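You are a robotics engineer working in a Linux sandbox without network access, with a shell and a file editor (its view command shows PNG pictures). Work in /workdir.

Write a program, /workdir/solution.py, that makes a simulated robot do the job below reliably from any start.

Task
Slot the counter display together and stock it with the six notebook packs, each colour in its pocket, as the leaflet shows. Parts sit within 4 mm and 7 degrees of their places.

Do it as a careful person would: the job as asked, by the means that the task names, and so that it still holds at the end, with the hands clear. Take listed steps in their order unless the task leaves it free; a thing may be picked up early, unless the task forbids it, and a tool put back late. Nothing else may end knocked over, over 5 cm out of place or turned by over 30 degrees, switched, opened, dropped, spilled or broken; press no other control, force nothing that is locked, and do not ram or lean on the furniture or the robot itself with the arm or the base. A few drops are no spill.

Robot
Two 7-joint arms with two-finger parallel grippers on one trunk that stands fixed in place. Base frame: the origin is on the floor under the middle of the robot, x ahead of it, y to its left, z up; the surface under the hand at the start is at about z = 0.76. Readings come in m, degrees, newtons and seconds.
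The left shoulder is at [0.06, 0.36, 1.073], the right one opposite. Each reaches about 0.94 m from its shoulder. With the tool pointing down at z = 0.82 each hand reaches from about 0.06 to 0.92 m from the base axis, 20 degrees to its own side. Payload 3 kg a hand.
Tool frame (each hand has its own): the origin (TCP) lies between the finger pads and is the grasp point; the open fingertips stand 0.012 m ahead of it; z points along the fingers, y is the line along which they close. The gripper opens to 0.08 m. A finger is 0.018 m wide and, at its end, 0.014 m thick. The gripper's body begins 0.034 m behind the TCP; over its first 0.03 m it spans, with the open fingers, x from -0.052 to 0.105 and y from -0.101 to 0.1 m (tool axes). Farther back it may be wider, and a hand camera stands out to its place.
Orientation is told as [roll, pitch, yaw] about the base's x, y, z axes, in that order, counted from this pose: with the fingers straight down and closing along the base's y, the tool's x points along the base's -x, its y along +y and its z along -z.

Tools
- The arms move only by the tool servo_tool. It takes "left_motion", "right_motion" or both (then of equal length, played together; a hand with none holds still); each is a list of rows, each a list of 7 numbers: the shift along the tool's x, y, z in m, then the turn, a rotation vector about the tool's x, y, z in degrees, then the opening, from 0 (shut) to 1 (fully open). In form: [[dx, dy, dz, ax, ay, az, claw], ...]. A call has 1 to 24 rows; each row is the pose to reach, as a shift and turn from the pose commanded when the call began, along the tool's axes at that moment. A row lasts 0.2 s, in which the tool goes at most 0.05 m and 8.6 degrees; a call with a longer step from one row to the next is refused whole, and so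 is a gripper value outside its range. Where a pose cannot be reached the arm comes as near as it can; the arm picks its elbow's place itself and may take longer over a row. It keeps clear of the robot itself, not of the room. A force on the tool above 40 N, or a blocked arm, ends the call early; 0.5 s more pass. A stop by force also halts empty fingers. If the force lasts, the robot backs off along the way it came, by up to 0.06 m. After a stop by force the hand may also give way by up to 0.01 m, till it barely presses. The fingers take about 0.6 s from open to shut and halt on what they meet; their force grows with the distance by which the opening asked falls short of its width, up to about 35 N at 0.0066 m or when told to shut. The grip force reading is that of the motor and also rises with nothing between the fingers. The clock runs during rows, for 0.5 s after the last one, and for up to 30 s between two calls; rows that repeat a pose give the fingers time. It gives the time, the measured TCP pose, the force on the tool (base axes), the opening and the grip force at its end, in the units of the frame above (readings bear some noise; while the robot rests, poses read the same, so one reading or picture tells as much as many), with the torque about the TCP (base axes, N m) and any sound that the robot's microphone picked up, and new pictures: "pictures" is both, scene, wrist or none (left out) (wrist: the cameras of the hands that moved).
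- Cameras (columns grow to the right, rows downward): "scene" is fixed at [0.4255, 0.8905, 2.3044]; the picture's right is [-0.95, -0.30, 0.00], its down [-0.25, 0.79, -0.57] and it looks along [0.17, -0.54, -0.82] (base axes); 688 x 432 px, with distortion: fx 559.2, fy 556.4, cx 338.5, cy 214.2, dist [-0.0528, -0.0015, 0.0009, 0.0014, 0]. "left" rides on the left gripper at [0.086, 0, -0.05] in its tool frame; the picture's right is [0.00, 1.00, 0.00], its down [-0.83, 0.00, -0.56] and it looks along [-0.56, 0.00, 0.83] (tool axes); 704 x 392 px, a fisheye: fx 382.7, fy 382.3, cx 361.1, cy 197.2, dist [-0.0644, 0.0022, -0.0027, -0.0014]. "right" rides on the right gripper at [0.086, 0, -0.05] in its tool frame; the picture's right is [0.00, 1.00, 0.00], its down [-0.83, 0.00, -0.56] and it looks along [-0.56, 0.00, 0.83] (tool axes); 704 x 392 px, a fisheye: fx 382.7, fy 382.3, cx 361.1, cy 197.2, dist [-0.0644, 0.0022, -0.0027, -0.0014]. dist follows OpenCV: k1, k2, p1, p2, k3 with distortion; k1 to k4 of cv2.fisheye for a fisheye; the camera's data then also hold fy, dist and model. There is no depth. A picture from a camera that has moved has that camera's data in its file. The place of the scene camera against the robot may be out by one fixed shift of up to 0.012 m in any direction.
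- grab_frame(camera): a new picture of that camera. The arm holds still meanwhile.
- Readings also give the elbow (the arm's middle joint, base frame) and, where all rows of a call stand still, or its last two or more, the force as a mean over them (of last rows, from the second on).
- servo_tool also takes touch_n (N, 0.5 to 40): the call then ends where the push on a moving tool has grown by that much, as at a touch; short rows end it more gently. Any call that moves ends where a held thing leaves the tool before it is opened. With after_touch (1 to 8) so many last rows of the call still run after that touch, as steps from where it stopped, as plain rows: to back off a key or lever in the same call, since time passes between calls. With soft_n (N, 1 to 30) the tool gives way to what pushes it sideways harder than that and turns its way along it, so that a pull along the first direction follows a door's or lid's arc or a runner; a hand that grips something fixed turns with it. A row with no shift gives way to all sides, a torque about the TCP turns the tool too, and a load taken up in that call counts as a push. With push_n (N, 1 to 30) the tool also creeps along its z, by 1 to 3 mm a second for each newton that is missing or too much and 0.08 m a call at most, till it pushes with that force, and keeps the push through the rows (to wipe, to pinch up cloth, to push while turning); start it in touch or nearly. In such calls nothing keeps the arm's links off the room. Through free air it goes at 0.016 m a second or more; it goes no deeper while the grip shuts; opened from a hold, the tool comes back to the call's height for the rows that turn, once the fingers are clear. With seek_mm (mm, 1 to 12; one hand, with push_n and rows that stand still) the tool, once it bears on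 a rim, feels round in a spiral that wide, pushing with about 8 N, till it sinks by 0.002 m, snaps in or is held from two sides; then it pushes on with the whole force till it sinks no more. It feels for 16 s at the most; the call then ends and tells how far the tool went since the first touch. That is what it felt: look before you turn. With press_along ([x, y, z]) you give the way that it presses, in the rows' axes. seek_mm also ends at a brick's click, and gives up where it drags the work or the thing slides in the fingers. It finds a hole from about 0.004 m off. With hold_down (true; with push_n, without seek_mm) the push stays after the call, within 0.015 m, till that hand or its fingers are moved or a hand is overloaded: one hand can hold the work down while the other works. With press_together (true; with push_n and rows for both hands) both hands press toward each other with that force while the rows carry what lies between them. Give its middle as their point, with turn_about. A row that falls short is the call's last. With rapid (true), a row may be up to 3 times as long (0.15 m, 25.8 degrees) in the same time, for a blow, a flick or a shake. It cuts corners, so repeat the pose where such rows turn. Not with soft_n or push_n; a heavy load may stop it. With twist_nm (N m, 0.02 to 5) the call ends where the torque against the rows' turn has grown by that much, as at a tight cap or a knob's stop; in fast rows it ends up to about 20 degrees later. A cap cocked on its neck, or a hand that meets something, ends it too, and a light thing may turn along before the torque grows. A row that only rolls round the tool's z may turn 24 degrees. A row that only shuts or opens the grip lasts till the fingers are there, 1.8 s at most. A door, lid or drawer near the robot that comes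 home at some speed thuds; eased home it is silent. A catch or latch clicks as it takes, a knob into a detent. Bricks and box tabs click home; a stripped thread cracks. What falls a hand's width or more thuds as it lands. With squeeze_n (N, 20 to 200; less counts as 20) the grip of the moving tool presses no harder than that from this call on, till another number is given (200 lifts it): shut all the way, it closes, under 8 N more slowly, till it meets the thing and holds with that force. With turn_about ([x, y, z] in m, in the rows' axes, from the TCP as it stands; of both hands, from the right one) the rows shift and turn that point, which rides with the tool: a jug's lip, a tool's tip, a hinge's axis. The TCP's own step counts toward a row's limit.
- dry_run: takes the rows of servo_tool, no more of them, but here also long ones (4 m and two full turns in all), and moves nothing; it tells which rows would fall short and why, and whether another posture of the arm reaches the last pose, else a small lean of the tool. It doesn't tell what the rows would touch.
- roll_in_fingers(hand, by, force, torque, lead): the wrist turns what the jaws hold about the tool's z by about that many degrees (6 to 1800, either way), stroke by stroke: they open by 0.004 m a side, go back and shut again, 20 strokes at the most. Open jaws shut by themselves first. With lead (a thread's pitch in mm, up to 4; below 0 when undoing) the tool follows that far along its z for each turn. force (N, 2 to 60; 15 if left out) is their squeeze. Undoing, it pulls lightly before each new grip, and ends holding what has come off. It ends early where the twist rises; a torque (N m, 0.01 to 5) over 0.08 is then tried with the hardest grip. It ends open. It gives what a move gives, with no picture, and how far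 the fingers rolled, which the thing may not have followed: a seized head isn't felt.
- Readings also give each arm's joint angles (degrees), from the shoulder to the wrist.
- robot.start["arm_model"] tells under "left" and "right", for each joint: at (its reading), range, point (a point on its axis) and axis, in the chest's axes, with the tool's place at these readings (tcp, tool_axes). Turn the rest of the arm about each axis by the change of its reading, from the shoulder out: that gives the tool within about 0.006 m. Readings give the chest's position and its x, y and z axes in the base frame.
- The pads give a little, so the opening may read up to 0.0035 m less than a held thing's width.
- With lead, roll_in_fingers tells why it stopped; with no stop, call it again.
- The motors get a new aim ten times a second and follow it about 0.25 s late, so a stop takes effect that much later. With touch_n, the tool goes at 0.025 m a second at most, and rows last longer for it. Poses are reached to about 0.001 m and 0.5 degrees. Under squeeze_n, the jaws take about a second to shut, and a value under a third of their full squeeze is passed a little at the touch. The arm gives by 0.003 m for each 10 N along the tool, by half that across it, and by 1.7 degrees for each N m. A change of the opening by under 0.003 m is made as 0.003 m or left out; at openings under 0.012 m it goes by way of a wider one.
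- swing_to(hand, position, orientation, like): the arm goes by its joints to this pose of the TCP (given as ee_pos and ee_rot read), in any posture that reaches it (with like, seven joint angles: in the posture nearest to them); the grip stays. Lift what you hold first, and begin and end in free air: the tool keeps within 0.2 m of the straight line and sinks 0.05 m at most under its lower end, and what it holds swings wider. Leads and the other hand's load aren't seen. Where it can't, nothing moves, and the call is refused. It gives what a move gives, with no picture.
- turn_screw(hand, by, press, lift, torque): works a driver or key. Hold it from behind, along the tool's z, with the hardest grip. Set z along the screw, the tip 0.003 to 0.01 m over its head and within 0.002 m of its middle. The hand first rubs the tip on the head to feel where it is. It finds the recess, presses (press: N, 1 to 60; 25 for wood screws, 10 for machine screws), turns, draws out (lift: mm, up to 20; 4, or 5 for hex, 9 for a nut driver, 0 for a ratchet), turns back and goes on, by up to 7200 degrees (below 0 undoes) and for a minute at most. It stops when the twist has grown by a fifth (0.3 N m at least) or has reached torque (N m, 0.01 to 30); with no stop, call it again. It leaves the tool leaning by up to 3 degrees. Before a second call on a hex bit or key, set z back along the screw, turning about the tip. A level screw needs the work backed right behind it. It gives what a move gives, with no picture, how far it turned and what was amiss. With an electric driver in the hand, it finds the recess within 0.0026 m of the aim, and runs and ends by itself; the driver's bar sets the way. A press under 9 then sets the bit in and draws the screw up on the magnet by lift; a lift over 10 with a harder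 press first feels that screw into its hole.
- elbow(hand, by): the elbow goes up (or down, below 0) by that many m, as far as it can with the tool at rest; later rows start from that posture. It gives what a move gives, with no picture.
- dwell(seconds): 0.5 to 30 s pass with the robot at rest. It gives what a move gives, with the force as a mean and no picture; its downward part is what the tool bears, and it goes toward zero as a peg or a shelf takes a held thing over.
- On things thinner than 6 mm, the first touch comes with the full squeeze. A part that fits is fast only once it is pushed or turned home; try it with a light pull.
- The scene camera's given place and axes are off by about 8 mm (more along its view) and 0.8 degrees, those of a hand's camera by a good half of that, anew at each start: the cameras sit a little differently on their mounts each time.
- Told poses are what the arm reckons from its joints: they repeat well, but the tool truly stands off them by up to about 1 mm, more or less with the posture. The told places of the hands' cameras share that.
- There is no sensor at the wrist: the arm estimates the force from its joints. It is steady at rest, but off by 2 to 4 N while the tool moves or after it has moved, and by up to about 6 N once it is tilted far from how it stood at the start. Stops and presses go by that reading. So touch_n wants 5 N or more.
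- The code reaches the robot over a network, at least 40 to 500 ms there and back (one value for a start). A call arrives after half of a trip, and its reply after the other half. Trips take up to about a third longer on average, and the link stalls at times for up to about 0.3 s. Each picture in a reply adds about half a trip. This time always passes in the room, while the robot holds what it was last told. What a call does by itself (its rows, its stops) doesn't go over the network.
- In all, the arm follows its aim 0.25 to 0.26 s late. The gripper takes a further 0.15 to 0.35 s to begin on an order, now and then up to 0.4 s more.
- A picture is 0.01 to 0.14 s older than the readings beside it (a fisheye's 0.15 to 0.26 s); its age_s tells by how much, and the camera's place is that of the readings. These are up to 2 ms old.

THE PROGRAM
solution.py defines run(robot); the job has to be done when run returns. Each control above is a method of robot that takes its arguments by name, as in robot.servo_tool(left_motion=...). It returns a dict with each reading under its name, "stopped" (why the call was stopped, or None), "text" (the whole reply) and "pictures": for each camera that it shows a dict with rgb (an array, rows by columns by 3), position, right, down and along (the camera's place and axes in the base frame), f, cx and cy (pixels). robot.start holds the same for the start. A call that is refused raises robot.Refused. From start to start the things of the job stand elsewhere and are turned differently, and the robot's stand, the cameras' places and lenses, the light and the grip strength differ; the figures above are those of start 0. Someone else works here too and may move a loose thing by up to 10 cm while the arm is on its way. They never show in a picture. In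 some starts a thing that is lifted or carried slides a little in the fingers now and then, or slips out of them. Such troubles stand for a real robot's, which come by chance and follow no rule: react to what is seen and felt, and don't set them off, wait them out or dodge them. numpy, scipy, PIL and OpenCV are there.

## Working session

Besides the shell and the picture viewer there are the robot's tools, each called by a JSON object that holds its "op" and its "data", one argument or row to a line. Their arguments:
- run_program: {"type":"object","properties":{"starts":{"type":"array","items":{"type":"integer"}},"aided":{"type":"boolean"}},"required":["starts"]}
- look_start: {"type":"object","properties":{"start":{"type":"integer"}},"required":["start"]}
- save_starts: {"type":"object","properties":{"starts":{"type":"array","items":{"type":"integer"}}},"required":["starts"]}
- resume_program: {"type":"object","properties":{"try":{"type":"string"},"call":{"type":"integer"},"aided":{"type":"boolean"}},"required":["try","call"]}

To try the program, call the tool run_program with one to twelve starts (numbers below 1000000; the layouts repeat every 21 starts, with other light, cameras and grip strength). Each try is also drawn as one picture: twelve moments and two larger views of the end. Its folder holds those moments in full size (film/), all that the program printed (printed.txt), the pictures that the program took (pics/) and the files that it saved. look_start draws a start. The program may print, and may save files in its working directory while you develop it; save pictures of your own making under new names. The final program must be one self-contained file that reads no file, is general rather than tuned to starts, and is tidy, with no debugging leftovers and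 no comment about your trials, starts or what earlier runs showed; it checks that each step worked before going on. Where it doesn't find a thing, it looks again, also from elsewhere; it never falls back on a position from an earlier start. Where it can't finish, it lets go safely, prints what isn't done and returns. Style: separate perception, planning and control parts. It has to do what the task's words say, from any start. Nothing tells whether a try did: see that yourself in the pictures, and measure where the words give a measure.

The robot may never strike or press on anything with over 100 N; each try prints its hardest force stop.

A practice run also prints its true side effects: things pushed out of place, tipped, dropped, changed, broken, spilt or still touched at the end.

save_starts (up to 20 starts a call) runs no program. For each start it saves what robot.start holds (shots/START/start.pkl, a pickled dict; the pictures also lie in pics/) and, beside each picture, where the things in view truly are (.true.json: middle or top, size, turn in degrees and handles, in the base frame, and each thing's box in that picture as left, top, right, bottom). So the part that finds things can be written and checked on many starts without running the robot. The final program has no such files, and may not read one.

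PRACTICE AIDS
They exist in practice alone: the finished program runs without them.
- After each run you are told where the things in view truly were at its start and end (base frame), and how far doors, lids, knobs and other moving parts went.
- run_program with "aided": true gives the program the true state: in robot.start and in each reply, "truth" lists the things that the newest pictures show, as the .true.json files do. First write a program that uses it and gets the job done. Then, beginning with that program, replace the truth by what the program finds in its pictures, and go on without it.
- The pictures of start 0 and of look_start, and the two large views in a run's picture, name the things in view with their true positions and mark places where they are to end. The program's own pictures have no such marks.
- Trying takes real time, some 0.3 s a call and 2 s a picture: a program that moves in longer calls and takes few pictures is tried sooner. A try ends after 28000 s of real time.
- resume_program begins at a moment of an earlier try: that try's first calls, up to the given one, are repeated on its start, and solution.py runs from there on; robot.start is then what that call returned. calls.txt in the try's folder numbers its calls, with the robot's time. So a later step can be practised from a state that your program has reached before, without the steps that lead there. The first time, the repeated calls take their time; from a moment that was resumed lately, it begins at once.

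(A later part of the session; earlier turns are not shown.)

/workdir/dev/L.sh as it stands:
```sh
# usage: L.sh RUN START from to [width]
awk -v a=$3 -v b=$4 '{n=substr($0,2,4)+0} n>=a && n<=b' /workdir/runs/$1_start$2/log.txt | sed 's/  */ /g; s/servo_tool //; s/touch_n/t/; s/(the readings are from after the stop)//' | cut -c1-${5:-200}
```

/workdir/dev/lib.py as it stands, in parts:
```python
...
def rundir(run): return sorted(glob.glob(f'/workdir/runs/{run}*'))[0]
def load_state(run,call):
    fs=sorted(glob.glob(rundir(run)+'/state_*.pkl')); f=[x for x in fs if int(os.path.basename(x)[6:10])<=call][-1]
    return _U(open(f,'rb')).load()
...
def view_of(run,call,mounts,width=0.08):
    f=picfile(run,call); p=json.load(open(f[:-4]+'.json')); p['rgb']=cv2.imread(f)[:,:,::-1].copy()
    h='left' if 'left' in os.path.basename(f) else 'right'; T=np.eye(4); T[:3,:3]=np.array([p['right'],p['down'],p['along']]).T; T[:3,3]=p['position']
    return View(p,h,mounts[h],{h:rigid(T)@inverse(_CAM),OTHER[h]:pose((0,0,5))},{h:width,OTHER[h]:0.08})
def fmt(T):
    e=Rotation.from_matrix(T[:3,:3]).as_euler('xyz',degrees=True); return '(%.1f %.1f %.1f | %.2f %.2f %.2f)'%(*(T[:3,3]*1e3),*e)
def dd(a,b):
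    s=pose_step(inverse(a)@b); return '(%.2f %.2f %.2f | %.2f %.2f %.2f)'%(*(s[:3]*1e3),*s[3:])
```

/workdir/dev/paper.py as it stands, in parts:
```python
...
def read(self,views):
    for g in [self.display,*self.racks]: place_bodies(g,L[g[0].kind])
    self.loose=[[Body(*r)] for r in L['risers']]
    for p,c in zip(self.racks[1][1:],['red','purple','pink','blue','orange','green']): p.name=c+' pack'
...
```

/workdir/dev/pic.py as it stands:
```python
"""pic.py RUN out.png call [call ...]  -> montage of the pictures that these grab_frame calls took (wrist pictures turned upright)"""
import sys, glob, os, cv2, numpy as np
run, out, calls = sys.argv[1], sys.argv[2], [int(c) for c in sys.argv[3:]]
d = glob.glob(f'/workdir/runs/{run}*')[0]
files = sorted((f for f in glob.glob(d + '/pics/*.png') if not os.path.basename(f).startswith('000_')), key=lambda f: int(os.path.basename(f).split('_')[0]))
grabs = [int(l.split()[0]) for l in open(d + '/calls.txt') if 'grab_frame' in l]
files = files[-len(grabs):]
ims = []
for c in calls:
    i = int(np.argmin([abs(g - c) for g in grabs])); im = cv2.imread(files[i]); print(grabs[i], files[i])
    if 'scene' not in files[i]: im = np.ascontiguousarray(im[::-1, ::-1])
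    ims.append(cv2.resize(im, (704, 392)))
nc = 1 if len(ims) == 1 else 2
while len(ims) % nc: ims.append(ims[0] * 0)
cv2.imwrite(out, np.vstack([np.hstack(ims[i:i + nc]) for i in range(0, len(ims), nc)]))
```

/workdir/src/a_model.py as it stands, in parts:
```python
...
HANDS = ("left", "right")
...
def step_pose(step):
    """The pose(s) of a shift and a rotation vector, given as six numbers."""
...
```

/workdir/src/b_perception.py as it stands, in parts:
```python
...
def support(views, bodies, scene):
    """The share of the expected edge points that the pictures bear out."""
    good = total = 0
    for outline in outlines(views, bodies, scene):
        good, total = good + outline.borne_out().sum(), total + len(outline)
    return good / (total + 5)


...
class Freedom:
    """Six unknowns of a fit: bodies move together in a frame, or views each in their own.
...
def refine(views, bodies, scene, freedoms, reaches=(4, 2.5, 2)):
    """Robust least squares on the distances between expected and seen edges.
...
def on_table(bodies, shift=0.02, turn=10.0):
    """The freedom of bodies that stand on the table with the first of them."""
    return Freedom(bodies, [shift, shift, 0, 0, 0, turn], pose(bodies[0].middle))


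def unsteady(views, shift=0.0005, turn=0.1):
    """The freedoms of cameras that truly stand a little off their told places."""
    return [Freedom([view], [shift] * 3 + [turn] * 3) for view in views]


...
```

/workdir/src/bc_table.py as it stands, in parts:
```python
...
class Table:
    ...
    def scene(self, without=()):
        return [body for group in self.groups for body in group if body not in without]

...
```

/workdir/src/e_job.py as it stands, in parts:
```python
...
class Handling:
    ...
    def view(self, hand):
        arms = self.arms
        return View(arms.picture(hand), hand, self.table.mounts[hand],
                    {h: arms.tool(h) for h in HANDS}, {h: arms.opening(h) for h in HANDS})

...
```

View /workdir/v/a.png

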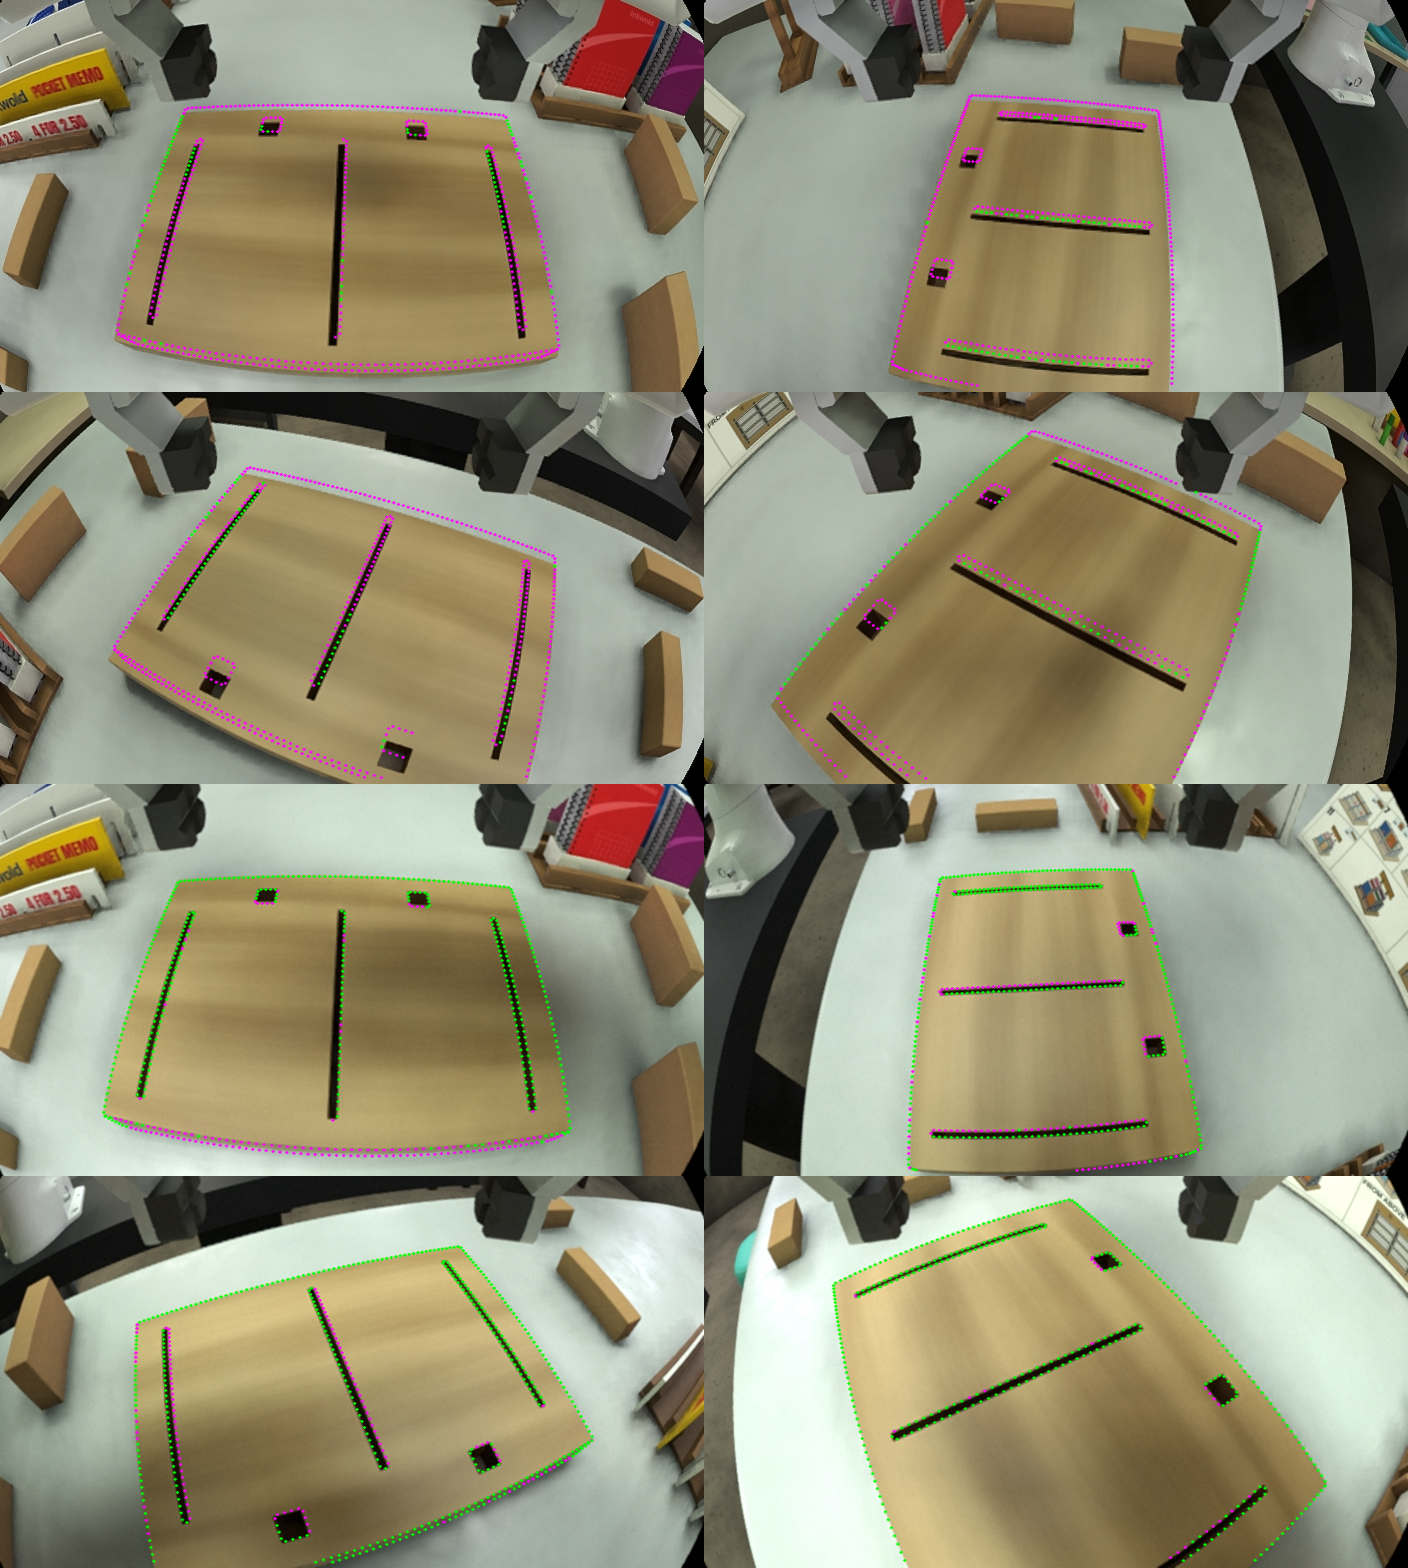

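```bash
cd /workdir && cat >> dev/lib.py <<'EOF'
def grabs(run,a,b): return [int(l.split()[0]) for l in open(rundir(run)+'/calls.txt') if 'grab_frame' in l and a<int(l.split()[0])<=b]
def stages(run): return [(int(os.path.basename(f)[6:10]),os.path.basename(f)[11:-4]) for f in sorted(glob.glob(rundir(run)+'/state_*.pkl'))]
EOF
cat > /tmp/c1.py <<'EOF'
exec(open('/workdir/dev/lib.py').read())
for s in (15,16,18,19,20,22,28,33):
    run=f'027_start{s}'; st=stages(run); a=[c for c,n in st if n=='calibrate'][0]; b=[c for c,n in st if n.startswith('fit')][0]
    t=load_state(run,b).table
    views=[view_of(run,c,t.mounts) for c in grabs(run,a,b)]
    print(s,[dd(np.eye(4),t.mounts[h]) for h in HANDS],fmt(t.display[0].pose),' '.join('%.2f'%support([v],t.display,t.scene()) for v in views))
    t.mounts={h:np.eye(4) for h in HANDS}
    mounts = {hand: Freedom([view for view in views if view.hand == hand], [0.003, 0.003, 0.008] + [0.4] * 3) for hand in HANDS}
    for v in views: v.pose=v.told@t.mounts[v.hand]
    refine(views,t.display,t.scene(),[*mounts.values(),on_table(t.display),*unsteady(views)],(20,14,10,6,4,2.5,2))
    for h,f in mounts.items(): t.mounts[h]=t.mounts[h]@step_pose(f.moved)
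    print('  ',[dd(np.eye(4),t.mounts[h]) for h in HANDS],fmt(t.display[0].pose),' '.join('%.2f'%support([v],t.display,t.scene()) for v in views))
EOF
python /tmp/c1.py; bash dev/L.sh 027 16 670 760 190
```

```text
15 ['(-3.76 -0.58 -3.37 | 0.09 0.62 0.39)', '(1.93 -2.86 -12.15 | -0.20 -0.00 0.21)'] (537.5 -85.1 760.0 | 0.00 0.00 -93.22) 0.90 0.84 0.70 0.81 0.96 0.94 0.94 0.98
   ['(-4.52 -0.33 -3.13 | 0.11 0.73 0.43)', '(1.91 -2.72 -12.03 | -0.20 0.00 0.20)'] (537.5 -84.9 760.0 | 0.00 -0.00 -93.21) 0.98 0.97 0.99 0.97 0.98 0.98 0.97 0.99
16 ['(3.42 -2.28 10.16 | 0.09 -0.30 0.06)', '(-0.32 -1.91 10.71 | 0.08 0.19 -0.01)'] (535.8 -75.9 760.0 | -0.00 -0.00 -91.10) 0.98 0.98 0.84 0.93 0.95 0.97 0.96 0.94
   ['(3.17 -2.25 10.18 | 0.09 -0.23 -0.04)', '(-0.50 -1.90 10.72 | 0.07 0.24 -0.12)'] (535.8 -75.9 760.0 | -0.00 -0.00 -90.98) 0.98 0.97 0.98 0.98 0.96 0.98 0.96 0.98
18 ['(-0.50 1.43 -8.85 | -0.07 0.13 -0.15)', '(-0.76 -2.68 0.66 | -0.29 -0.04 0.12)'] (534.2 30.8 760.0 | 0.00 0.00 -89.91) 0.57 0.96 0.99 0.77 0.84 0.93 0.79 0.84
   ['(-0.85 1.94 -8.43 | -0.12 0.13 -0.11)', '(-0.42 -2.58 0.59 | -0.24 -0.06 0.16)'] (533.6 30.6 760.0 | 0.00 -0.00 -89.95) 0.98 0.98 0.98 0.99 0.90 0.93 0.91 0.96
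19 ['(2.14 -0.49 9.76 | 0.09 0.35 -0.17)', '(0.93 -0.02 -4.89 | -0.17 0.08 0.23)'] (540.8 -99.2 760.0 | -0.00 -0.00 -87.98) 0.80 0.98 0.80 0.63 0.59 0.79 0.73 0.80
   ['(2.18 -0.47 9.76 | 0.09 0.32 -0.14)', '(1.00 -0.05 -4.88 | -0.18 0.06 0.26)'] (540.8 -99.2 760.0 | -0.00 -0.00 -88.01) 0.99 0.99 0.98 0.98 0.98 0.98 0.99 0.98
20 ['(-0.54 0.35 0.77 | 0.15 0.23 -0.41)', '(3.20 2.55 -5.44 | 0.09 0.16 0.11)'] (530.4 -41.4 760.0 | -0.00 0.00 -95.89) 0.64 0.96 0.99 0.97 0.91 0.81 0.71 0.83
   ['(-0.28 0.32 0.77 | 0.14 0.15 -0.28)', '(3.46 2.47 -5.41 | 0.08 0.08 0.23)'] (530.4 -41.4 760.0 | -0.00 0.00 -96.03) 0.98 0.97 0.99 0.99 0.98 0.98 0.95 0.97
22 ['(1.05 4.91 -1.76 | 0.11 0.30 -0.27)', '(4.15 6.44 2.39 | -0.29 0.09 0.14)'] (538.1 -64.4 760.0 | -0.00 -0.00 -90.20) 0.78 0.66 0.67 0.55 0.89 0.97 0.88 0.99
   ['(1.39 3.84 -2.36 | 0.08 0.31 -0.29)', '(4.23 6.30 2.37 | -0.30 0.10 0.13)'] (537.9 -64.4 760.0 | -0.00 0.00 -90.19) 0.99 0.98 0.99 0.99 0.97 0.98 0.95 0.99
28 ['(-1.43 -4.37 -0.58 | -0.55 -0.29 0.09)', '(2.99 -0.78 -0.27 | -0.11 0.33 0.09)'] (535.1 -65.1 760.0 | 0.00 -0.00 -93.55) 0.70 0.76 0.67 0.42 0.83 0.86 0.80 0.77
   ['(-2.55 -2.58 1.06 | -0.39 -0.16 0.13)', '(3.37 -0.75 -0.24 | -0.11 0.33 0.10)'] (534.3 -64.9 760.0 | 0.00 -0.00 -93.56) 0.97 0.97 0.98 0.98 0.96 0.98 0.98 0.98
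33 ['(1.93 -2.83 -10.48 | -0.32 0.03 -0.15)', '(-0.36 -5.04 3.15 | -0.02 0.16 -0.09)'] (534.7 23.7 760.0 | -0.00 -0.00 -91.48) 0.15 0.13 0.13 0.33 0.72 0.70 0.77 0.93
   ['(0.35 2.45 -6.72 | -0.42 0.03 -0.05)', '(-0.94 -4.78 3.29 | -0.01 0.13 -0.05)'] (536.0 23.6 760.0 | -0.00 -0.00 -91.53) 0.98 0.98 0.98 0.99 0.98 0.96 0.96 0.97
[ 671 1179.8] confirm plinth True (3.14 0.05 -0.00 | 0.00 -0.00 -0.10) sup 0.69
[ 671 1179.8] held True moved (-1.28 0.19 -0.02 | 0.21 0.15 0.15) disp (0.35 0.25 -0.16 | -0.01 -0.13 0.08) rel (-57.1 72.8 71.9 | 0.06 -0.06 90.51) sup 0.69 0.91
[ 673 1184.0] . {'t': 8} r [ 0.6057 -0.0238 1.0166] F[0.1, 0.1, -2.1] w0.0135
[ 675 1184.0] confirm plinth True (-1.50 -0.32 0.16 | 0.01 0.13 -0.08) sup 0.71
[ 675 1184.0] held True moved (0.41 1.54 0.04 | 0.42 -0.31 0.29) disp (0.43 -0.11 0.11 | -0.02 -0.14 -0.05) rel (-55.6 75.2 31.2 | 0.48 -0.38 90.53) sup 0.31 0.88
[ 680 1191.5] . {'t': 8} STOP row 9 (right hand): touch r [ 0.6073 -0.0215 1.0136] F[-1.0, 0.8, -1.5] w0.0135
[ 680 1191.5] lower 27.8 left 23.7
[ 681 1196.5] . {'push_n': 7, 'press_along': [0.3056953049631057, 0.014955398493711908, 0.9520119309018183]} r [ 0.6073 -0.0215 1.0135] F[1.5, -0.7, 5.6] w0.0135
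[ 685 1199.1] held True moved (-1.40 -0.45 -0.02 | -0.17 0.33 0.19) disp (0.21 0.22 -0.20 | 0.01 -0.12 0.01) rel (-56.4 74.9 71.2 | -0.08 0.08 90.18) sup 0.54 0.86
[ 687 1204.9] . {'t': 8.0} STOP row 12 (right hand): touch r [ 0.607 -0.0453 1.0136] F[0.5, 0.1, 0.5] w0.0135
[ 687 1204.9] lower 65.4 left 22.4
[ 690 1207.7] . {'t': 8} r [ 0.6058 -0.0238 1.0202] F[-0.2, 0.8, -1.0] w0.0135
[ 692 1207.7] confirm plinth True (-1.27 0.17 0.20 | -0.01 0.12 -0.05) sup 0.71
[ 692 1207.7] held True moved (-0.26 -0.75 0.01 | -0.23 -0.11 0.10) disp (0.26 -0.19 0.13 | -0.03 -0.11 -0.03) rel (-52.5 73.1 32.4 | -0.32 -0.07 90.25) sup 0.40 0.87
[ 698 1212.8] confirm plinth True (1.11 -0.26 -0.14 | 0.03 0.11 0.05) sup 0.69
[ 698 1212.8] held True moved (-0.70 -1.24 -0.01 | -0.30 0.30 0.21) disp (0.32 -0.34 0.08 | -0.10 -0.09 0.03) rel (-55.0 73.9 33.4 | -0.65 0.16 90.37) sup 0.35 0.84
[ 703 1220.3] . {'t': 8} STOP row 8 (right hand): touch r [ 0.6061 -0.0247 1.0136] F[0.6, 0.6, -0.9] w0.0135
[ 703 1220.3] lower 28.5 left 21.4
[ 704 1225.3] . {'push_n': 7, 'press_along': [0.31564903694710245, -0.003312195392918712, 0.9488702307671193]} r [ 0.606 -0.025 1.0135] F[0.2, 1.0, 6.8] w0.0135
[ 708 1228.1] confirm plinth True (-1.21 0.57 -0.07 | 0.10 0.09 -0.06) sup 0.68
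[ 708 1228.1] held True moved (-0.28 -0.57 -0.02 | -0.06 0.25 0.21) disp (0.34 0.11 -0.07 | -0.01 -0.13 0.04) rel (-53.2 74.7 69.9 | -0.11 -0.10 90.49) sup 0.68 0.84
[ 710 1233.8] . {'t': 8.0} STOP row 12 (right hand): touch r [ 0.6059 -0.0445 1.0134] F[0.1, -0.4, 0.0] w0.0135
[ 710 1233.8] lower 64.4 left 19.7
[ 713 1236.7] . {'t': 8} r [ 0.6065 -0.0223 1.0198] F[-0.4, 1.5, -1.4] w0.0135
[ 715 1236.7] held True moved (-0.02 1.07 0.00 | 0.24 -0.06 0.28) disp (0.44 -0.09 0.09 | -0.02 -0.14 -0.05) rel (-57.6 74.4 32.3 | 0.62 0.02 90.29) sup 0.40 0.89
[ 721 1241.8] confirm plinth True (0.95 -0.43 -0.09 | 0.02 0.14 0.05) sup 0.69
[ 721 1241.8] held True moved (-0.61 -0.51 -0.01 | -0.17 0.13 0.28) disp (0.30 -0.43 0.10 | -0.12 -0.05 0.06) rel (-56.1 74.7 32.4 | -0.12 -0.04 90.50) sup 0.33 0.88
[ 726 1249.4] . {'t': 8} STOP row 8 (right hand): touch r [ 0.6057 -0.025 1.0135] F[-0.6, 0.9, -1.0] w0.0135
[ 726 1249.4] lower 28.4 left 21.5
[ 727 1254.4] . {'push_n': 7, 'press_along': [0.3189593092980699, -0.004962481115372231, 0.9477554182347245]} r [ 0.606 -0.0248 1.0134] F[-1.7, 0.0, 6.4] w0.0135
[ 731 1257.0] confirm plinth True (-1.29 0.96 -0.09 | 0.12 0.05 -0.06) sup 0.69
[ 731 1257.0] held True moved (-0.93 0.01 -0.04 | 0.01 0.48 0.20) disp (0.21 0.04 -0.16 | -0.02 -0.12 -0.00) rel (-52.5 73.0 71.1 | -0.03 0.53 90.27) sup 0.80 0.86
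[ 733 1263.0] . {'t': 8.0} STOP row 13 (right hand): touch r [ 0.6057 -0.0445 1.0131] F[-0.6, 0.3, -1.2] w0.0135
[ 733 1263.0] lower 65.1 left 19.8
[ 736 1266.0] . {'t': 8} r [ 0.6055 -0.0225 1.02 ] F[-0.8, 1.0, -0.9] w0.0135
[ 738 1266.0] held True moved (-0.06 -0.04 0.02 | -0.12 -0.17 0.20) disp (0.22 -0.42 0.03 | -0.13 -0.07 0.03) rel (-56.3 76.1 32.9 | -0.04 -0.55 89.88) sup 0.33 0.88
[ 744 1271.2] confirm plinth True (-1.36 0.71 -0.02 | 0.13 0.07 -0.18) sup 0.70
[ 744 1271.2] held True moved (0.98 0.25 0.06 | 0.10 -0.49 0.03) disp (0.72 0.28 0.08 | 0.07 -0.21 -0.06) rel (-54.1 74.2 32.9 | 0.21 -0.55 90.45) sup 0.33 0.85
[ 749 1278.7] . {'t': 8} STOP row 8 (right hand): touch r [ 0.6073 -0.0228 1.0133] F[-0.2, 0.3, -1.1] w0.0135
[ 749 1278.7] lower 28.6 left 21.5
[ 750 1283.8] . {'push_n': 7, 'press_along': [0.3189593092980699, -0.0, 0.9477684100095857]} r [ 0.6071 -0.0226 1.0132] F[0.4, 0.0, 8.1] w0.0135
[ 752 1286.4] Trouble: the post does not go in
[ 752 1286.4] RECOVER
[ 754 1288.8] ===== fit post
[ 758 1291.4] confirm plinth True (-1.03 -0.23 -0.08 | -0.07 0.21 0.27) sup 0.69
[ 758 1291.4] held True moved (-2.32 0.22 -0.02 | 0.05 0.57 0.03) disp (0.39 -0.24 0.11 | -0.07 -0.12 0.02) rel (-54.1 72.6 74.0 | -0.00 0.48 89.94) sup 0.47 0.91
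[ 760 1295.8] . {'t': 8} r [ 0.6072 -0.0224 1.0214] F[0.7, -0.5, -1.6] w0.0135
```

```bash
cd /workdir && bash dev/L.sh 027 16 860 1010 190 | grep -v "t': 8} r\|confirm" | tail -42; python dev/pic.py 027_start16 v/a.png 691 692 737 738
```

```text
[ 901 1489.7] lower 60.4 left 20.1
[ 906 1492.5] held True moved (-0.28 -0.36 0.00 | -0.17 -0.02 -0.11) disp (-0.41 -0.43 0.03 | -0.16 0.11 -0.02) rel (55.0 75.6 33.0 | -0.43 -0.23 90.15) sup 0.47 0.69
[ 911 1500.1] . {'t': 8} STOP row 8 (right hand): touch r [ 0.6053 -0.1319 1.0136] F[-0.6, 0.8, -1.3] w0.0135
[ 911 1500.1] lower 27.9 left 21.6
[ 912 1505.2] . {'push_n': 7, 'press_along': [0.515038074910054, -0.0029920722512793347, 0.8571620785455853]} r [ 0.6053 -0.132 1.0135] F[-0.2, -0.5, 6.8] w0.0135
[ 916 1507.8] held True moved (-1.44 -0.69 -0.01 | -0.19 0.67 -0.03) disp (0.15 -0.06 -0.09 | -0.05 -0.03 0.08) rel (54.0 73.1 69.7 | -0.30 0.25 89.91) sup 0.51 0.74
[ 918 1513.8] . {'t': 8.0} STOP row 13 (right hand): touch r [ 0.6053 -0.1123 1.0137] F[0.5, -0.6, -1.4] w0.0135
[ 918 1513.8] lower 64.0 left 20.1
[ 923 1516.7] held True moved (-1.18 -0.18 -0.02 | -0.10 0.21 -0.11) disp (-0.20 -0.49 0.15 | -0.10 0.08 -0.01) rel (54.6 73.7 33.0 | -0.17 0.42 90.11) sup 0.33 0.81
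[ 928 1524.4] . {'t': 8} STOP row 8 (right hand): touch r [ 0.6055 -0.135 1.0137] F[-0.4, -0.6, -1.6] w0.0135
[ 928 1524.4] lower 29.2 left 21.4
[ 929 1529.6] . {'push_n': 7, 'press_along': [0.5269557954966776, -0.013349534209742463, 0.8497878438344755]} r [ 0.6052 -0.135 1.0137] F[-0.9, 1.2, 7.5] w0.0135
[ 931 1532.3] Trouble: the post does not go in
[ 931 1532.3] RECOVER
[ 933 1534.7] ===== fit post
[ 937 1537.6] held True moved (0.89 0.24 0.01 | 0.06 -0.05 0.03) disp (-0.69 -0.12 0.04 | -0.04 -0.06 0.15) rel (57.4 75.1 74.3 | 0.04 -0.07 89.40) sup 0.51 0.87
[ 941 1542.0] held True moved (-0.71 0.17 0.01 | -0.01 -0.09 -0.03) disp (0.34 -0.24 -0.01 | -0.07 0.02 0.11) rel (53.2 75.3 34.5 | -0.05 -0.20 90.17) sup 0.47 0.77
[ 947 1547.3] held True moved (0.78 0.59 0.03 | 0.16 -0.33 -0.02) disp (-0.73 0.47 -0.14 | 0.02 0.05 0.04) rel (56.0 75.1 34.0 | -0.01 0.06 90.18) sup 0.47 0.83
[ 952 1555.0] . {'t': 8} STOP row 8 (right hand): touch r [ 0.6066 -0.1342 1.0133] F[0.1, -0.9, -0.5] w0.0135
[ 952 1555.0] lower 29.5 left 21.1
[ 953 1560.0] . {'push_n': 7, 'press_along': [0.5195191118795094, -0.010438924241416826, 0.8543950615801847]} r [ 0.6063 -0.1347 1.0132] F[0.0, -2.0, 7.2] w0.0135
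[ 956 1561.6] held True moved (-0.32 -1.14 -0.00 | -0.17 0.06 0.03) disp (-0.34 0.63 -0.35 | 0.07 -0.05 0.08) rel (56.0 72.1 69.4 | 0.16 0.48 90.09) sup 0.44 0.77
[ 958 1567.7] . {'t': 8.0} STOP row 12 (right hand): touch r [ 0.6068 -0.1096 1.0136] F[-0.4, -0.2, -1.8] w0.0135
[ 958 1567.7] lower 62.0 left 20.0
[ 963 1570.6] held True moved (-1.04 -0.78 -0.01 | -0.26 0.12 -0.03) disp (0.09 -0.24 0.04 | -0.09 -0.00 -0.05) rel (52.6 73.7 33.8 | -0.06 0.24 90.04) sup 0.40 0.80
[ 969 1575.8] held True moved (0.15 0.10 0.00 | -0.13 -0.08 -0.03) disp (0.69 -0.37 -0.01 | -0.10 -0.04 0.04) rel (55.4 74.7 33.3 | -0.15 0.15 90.01) sup 0.47 0.75
[ 974 1583.4] . {'t': 8} STOP row 8 (right hand): touch r [ 0.6066 -0.1352 1.0132] F[-0.4, -0.6, -1.7] w0.0135
[ 974 1583.4] lower 29.6 left 21.0
[ 975 1588.4] . {'push_n': 7, 'press_along': [0.5180270093731303, -0.016420806115184497, 0.8552066268957804]} r [ 0.6064 -0.135 1.0132] F[-0.6, -1.4, 6.5] w0.0135
[ 978 1590.0] held True moved (-1.13 0.68 -0.00 | 0.10 0.60 -0.03) disp (0.07 -0.10 -0.06 | -0.04 -0.01 -0.08) rel (53.5 72.7 69.6 | 0.19 0.51 89.46) sup 0.51 0.77
[ 980 1595.9] . {'t': 8.0} STOP row 12 (right hand): touch r [ 0.607 -0.1137 1.0133] F[1.3, -1.0, -1.8] w0.0135
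[ 980 1595.9] lower 62.5 left 19.6
[ 985 1598.8] held True moved (-0.79 0.02 -0.00 | 0.03 0.08 0.02) disp (-0.39 -0.48 0.09 | -0.14 0.12 0.04) rel (56.5 74.3 34.1 | -0.34 -0.02 89.88) sup 0.33 0.78
[ 991 1603.8] held True moved (-0.62 -0.27 -0.00 | -0.03 0.11 -0.09) disp (0.22 -0.29 0.00 | -0.09 -0.02 -0.05) rel (54.9 73.9 34.1 | -0.22 0.15 89.91) sup 0.47 0.70
[ 996 1612.9] lower 29.1 left 3.7
[ 996 1612.9] inserted, height 0.2 drop 0.0
[1001 1618.3] part post True (-1.28 -0.19 0.66 | -0.03 0.33 0.01) sup 0.74
[1001 1618.3] ===== fit header
[1003 1621.6] part header True (0.00 0.01 -0.00 | 0.02 -0.00 0.01) sup 0.90
[1006 1627.5] . {'t': 8} l [0.6108 0.2585 0.8131] F[-2.6, -1.0, 1.4] w0.0151
[1009 1630.8] close_on header left (0.0 0.0 47.0 | 0.00 0.00 0.00) tool (610.2 258.3 813.0 | 0.02 -0.00 -94.20) True w 0.0039
[1009 1630.8] lift header left
691 /workdir/runs/027_start16/pics/745_left.png
692 /workdir/runs/027_start16/pics/746_right.png
737 /workdir/runs/027_start16/pics/792_left.png
738 /workdir/runs/027_start16/pics/793_right.png
```

View /workdir/v/a.png

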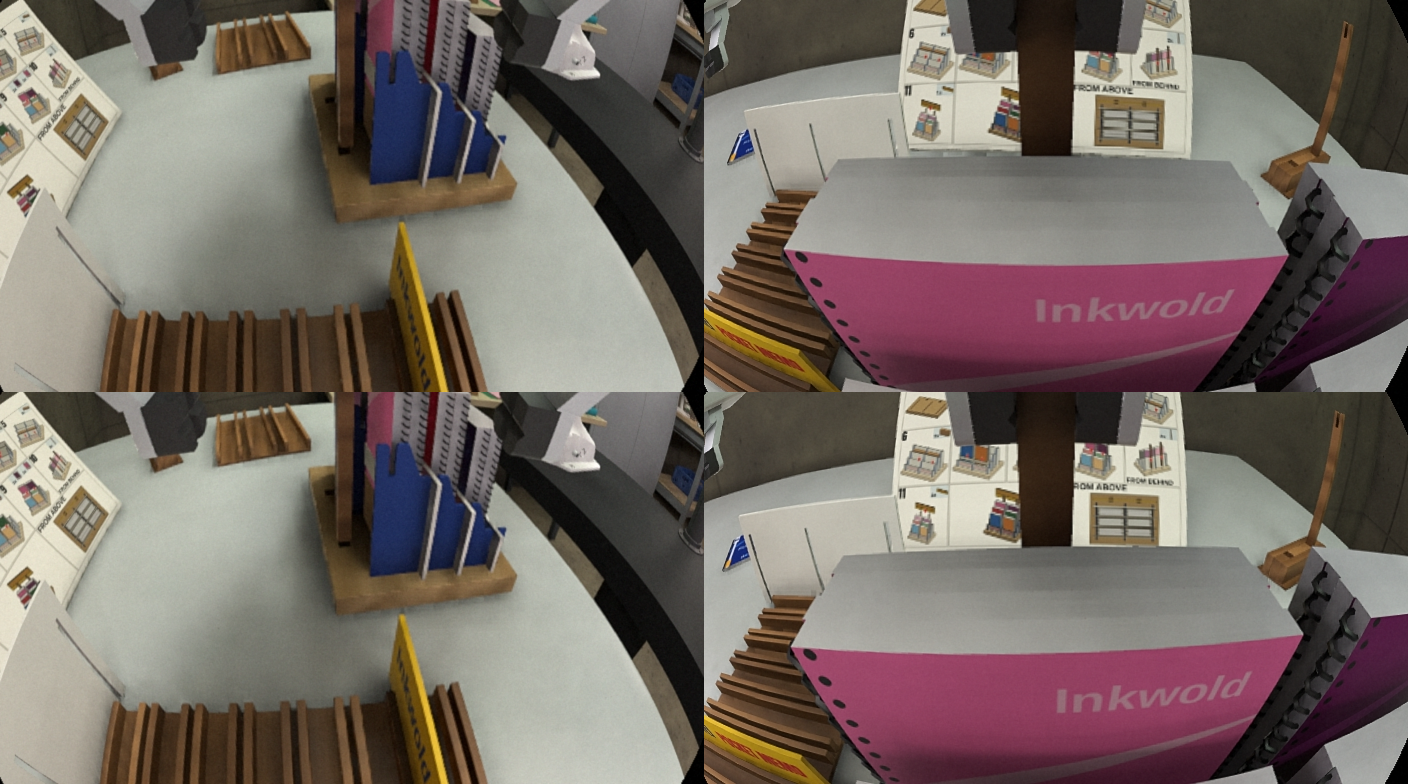

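```bash
cd /workdir && bash dev/L.sh 027 20 160 250 170 | grep -v "t': [0-9.]*} [lr] \|confirm plinth" | head -60; 
```

```text
[ 164 348.8] . {'t': 6} STOP row 11 (left hand): touch l [0.5923 0.0637 0.9081] F[-1.4, -0.5, -4.3] w0.004
[ 164 348.8] lower 15.6 left 8.4
[ 166 355.1] . {'t': 6} STOP row 4 (left hand): touch l [0.5926 0.0635 0.9071] F[0.9, -1.0, -0.4] w0.004
[ 166 355.1] lower 8.5 left 7.4
[ 168 361.6] . {'t': 6} STOP row 5 (left hand): touch l [0.5934 0.0634 0.9062] F[1.2, -0.6, -1.1] w0.004
[ 168 361.6] lower 7.1 left 6.5
[ 171 363.2] held True moved (-0.65 0.04 0.80 | -0.03 0.02 -0.24) disp (-0.01 0.03 0.01 | 0.04 -0.02 -0.01) rel (-110.6 -10.8 74.1 | -0.03 2.50 89.92) sup 0.89 0.78
[ 175 367.2] held True moved (-1.11 -0.48 -1.06 | -0.18 0.97 0.18) disp (-0.02 0.04 0.05 | 0.05 0.01 -0.01) rel (-109.4 -12.0 31.8 | -0.22 3.48 90.07) sup 0.86 0.76
[ 181 371.8] held True moved (1.19 0.40 0.97 | 0.10 -0.87 0.04) disp (-0.02 0.05 0.05 | 0.06 0.00 -0.00) rel (-110.4 -9.7 34.3 | 0.20 1.52 90.11) sup 0.91 0.77
[ 186 378.5] . {'t': 6} STOP row 7 (left hand): touch l [0.5918 0.063 0.9119] F[0.1, -2.0, 0.2] w0.004
[ 186 378.5] lower 16.3 left 12.6
[ 188 385.1] . {'t': 6} STOP row 6 (left hand): touch l [0.5919 0.0635 0.9087] F[-1.5, 0.6, -2.5] w0.004
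[ 188 385.1] lower 11.4 left 9.4
[ 190 391.6] . {'t': 6} STOP row 6 (left hand): touch l [0.5919 0.0636 0.9066] F[-0.5, 0.4, -0.7] w0.004
[ 190 391.6] lower 9.0 left 7.3
[ 193 393.2] held True moved (0.24 0.54 -0.35 | 0.25 -0.35 -0.27) disp (0.00 0.02 0.01 | 0.06 -0.03 0.01) rel (-110.2 -10.4 73.3 | 0.15 2.07 89.98) sup 0.77 0.78
[ 197 397.2] held True moved (0.27 0.19 -0.60 | 0.09 0.24 -0.26) disp (-0.01 0.04 0.03 | 0.06 -0.01 -0.00) rel (-110.4 -9.8 32.0 | 0.21 2.31 89.71) sup 0.86 0.72
[ 202 403.9] . {'t': 6} STOP row 7 (left hand): touch l [0.5911 0.0633 0.912 ] F[0.0, -1.5, -0.1] w0.004
[ 202 403.9] lower 14.9 left 11.9
[ 204 410.4] . {'t': 6} STOP row 6 (left hand): touch l [0.5911 0.0638 0.91 ] F[-1.1, 0.2, -2.9] w0.004
[ 204 410.4] lower 10.6 left 9.9
[ 206 416.7] . {'t': 6} STOP row 4 (left hand): touch l [0.5914 0.0635 0.9089] F[-1.0, 1.1, -3.1] w0.0043
[ 206 416.7] lower 9.8 left 8.8
[ 209 418.3] held True moved (-0.27 -0.16 1.03 | -0.31 -0.23 -0.08) disp (0.01 0.01 -0.01 | 0.05 -0.03 0.00) rel (-109.3 -8.8 74.9 | -0.29 1.97 89.74) sup 0.75 0.75
[ 213 422.4] held True moved (-0.38 0.12 -0.95 | 0.03 0.60 0.11) disp (-0.03 0.05 0.06 | 0.06 0.01 -0.00) rel (-110.0 -10.1 31.8 | -0.20 3.08 90.32) sup 0.79 0.77
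[ 218 429.2] . {'t': 6} STOP row 8 (left hand): touch l [0.5901 0.0634 0.9119] F[-1.2, -2.1, -1.5] w0.004
[ 218 429.2] lower 16.4 left 11.5
[ 220 435.8] . {'t': 6} STOP row 5 (left hand): touch l [0.5899 0.0642 0.9097] F[-1.3, -1.6, -1.7] w0.004
[ 220 435.8] lower 10.5 left 9.3
[ 222 442.8] . {'t': 6} STOP row 7 (left hand): touch l [0.5908 0.0642 0.9067] F[0.2, 0.3, -1.3] w0.0043
[ 222 442.8] lower 9.3 left 6.3
[ 223 444.4] Trouble: the panel does not go in
[ 223 444.4] RECOVER
[ 225 446.6] ===== fit panel
[ 229 449.0] held True moved (0.34 -0.94 0.64 | -0.05 -0.63 0.47) disp (0.03 0.00 -0.03 | 0.03 -0.02 0.00) rel (-108.6 -9.3 75.2 | 0.01 1.73 89.84) sup 0.82 0.75
[ 233 453.1] held True moved (0.53 -0.21 0.17 | -0.11 0.14 -0.03) disp (-0.00 0.04 0.02 | 0.07 -0.02 0.01) rel (-109.3 -11.0 33.9 | -0.32 3.00 89.79) sup 0.82 0.70
[ 238 460.1] . {'t': 6} STOP row 8 (left hand): touch l [0.5896 0.0637 0.912 ] F[-0.3, -0.8, -1.9] w0.004
[ 238 460.1] lower 17.3 left 12.9
[ 240 467.0] . {'t': 6} STOP row 7 (left hand): touch l [0.5895 0.0645 0.9062] F[0.2, -0.9, -0.7] w0.004
[ 240 467.0] lower 12.2 left 7.1
[ 242 473.9] . {'t': 6} STOP row 6 (left hand): touch l [0.59 0.0645 0.9013] F[1.3, -1.1, 0.4] w0.004
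[ 242 473.9] lower 6.3 left 2.2
[ 244 478.1] . {'t': 8.0} STOP row 10 (left hand): touch l [0.5879 0.0656 0.8972] F[-1.8, 0.3, -2.0] w0.004
[ 244 478.1] lower 15.7 left 8.1
[ 244 478.1] inserted, height 4.6 drop 0.0
[ 249 483.1] part panel True (2.30 -0.60 -0.01 | 0.06 -0.67 0.54) sup 0.49
[ 249 483.1] ===== fit panel
```

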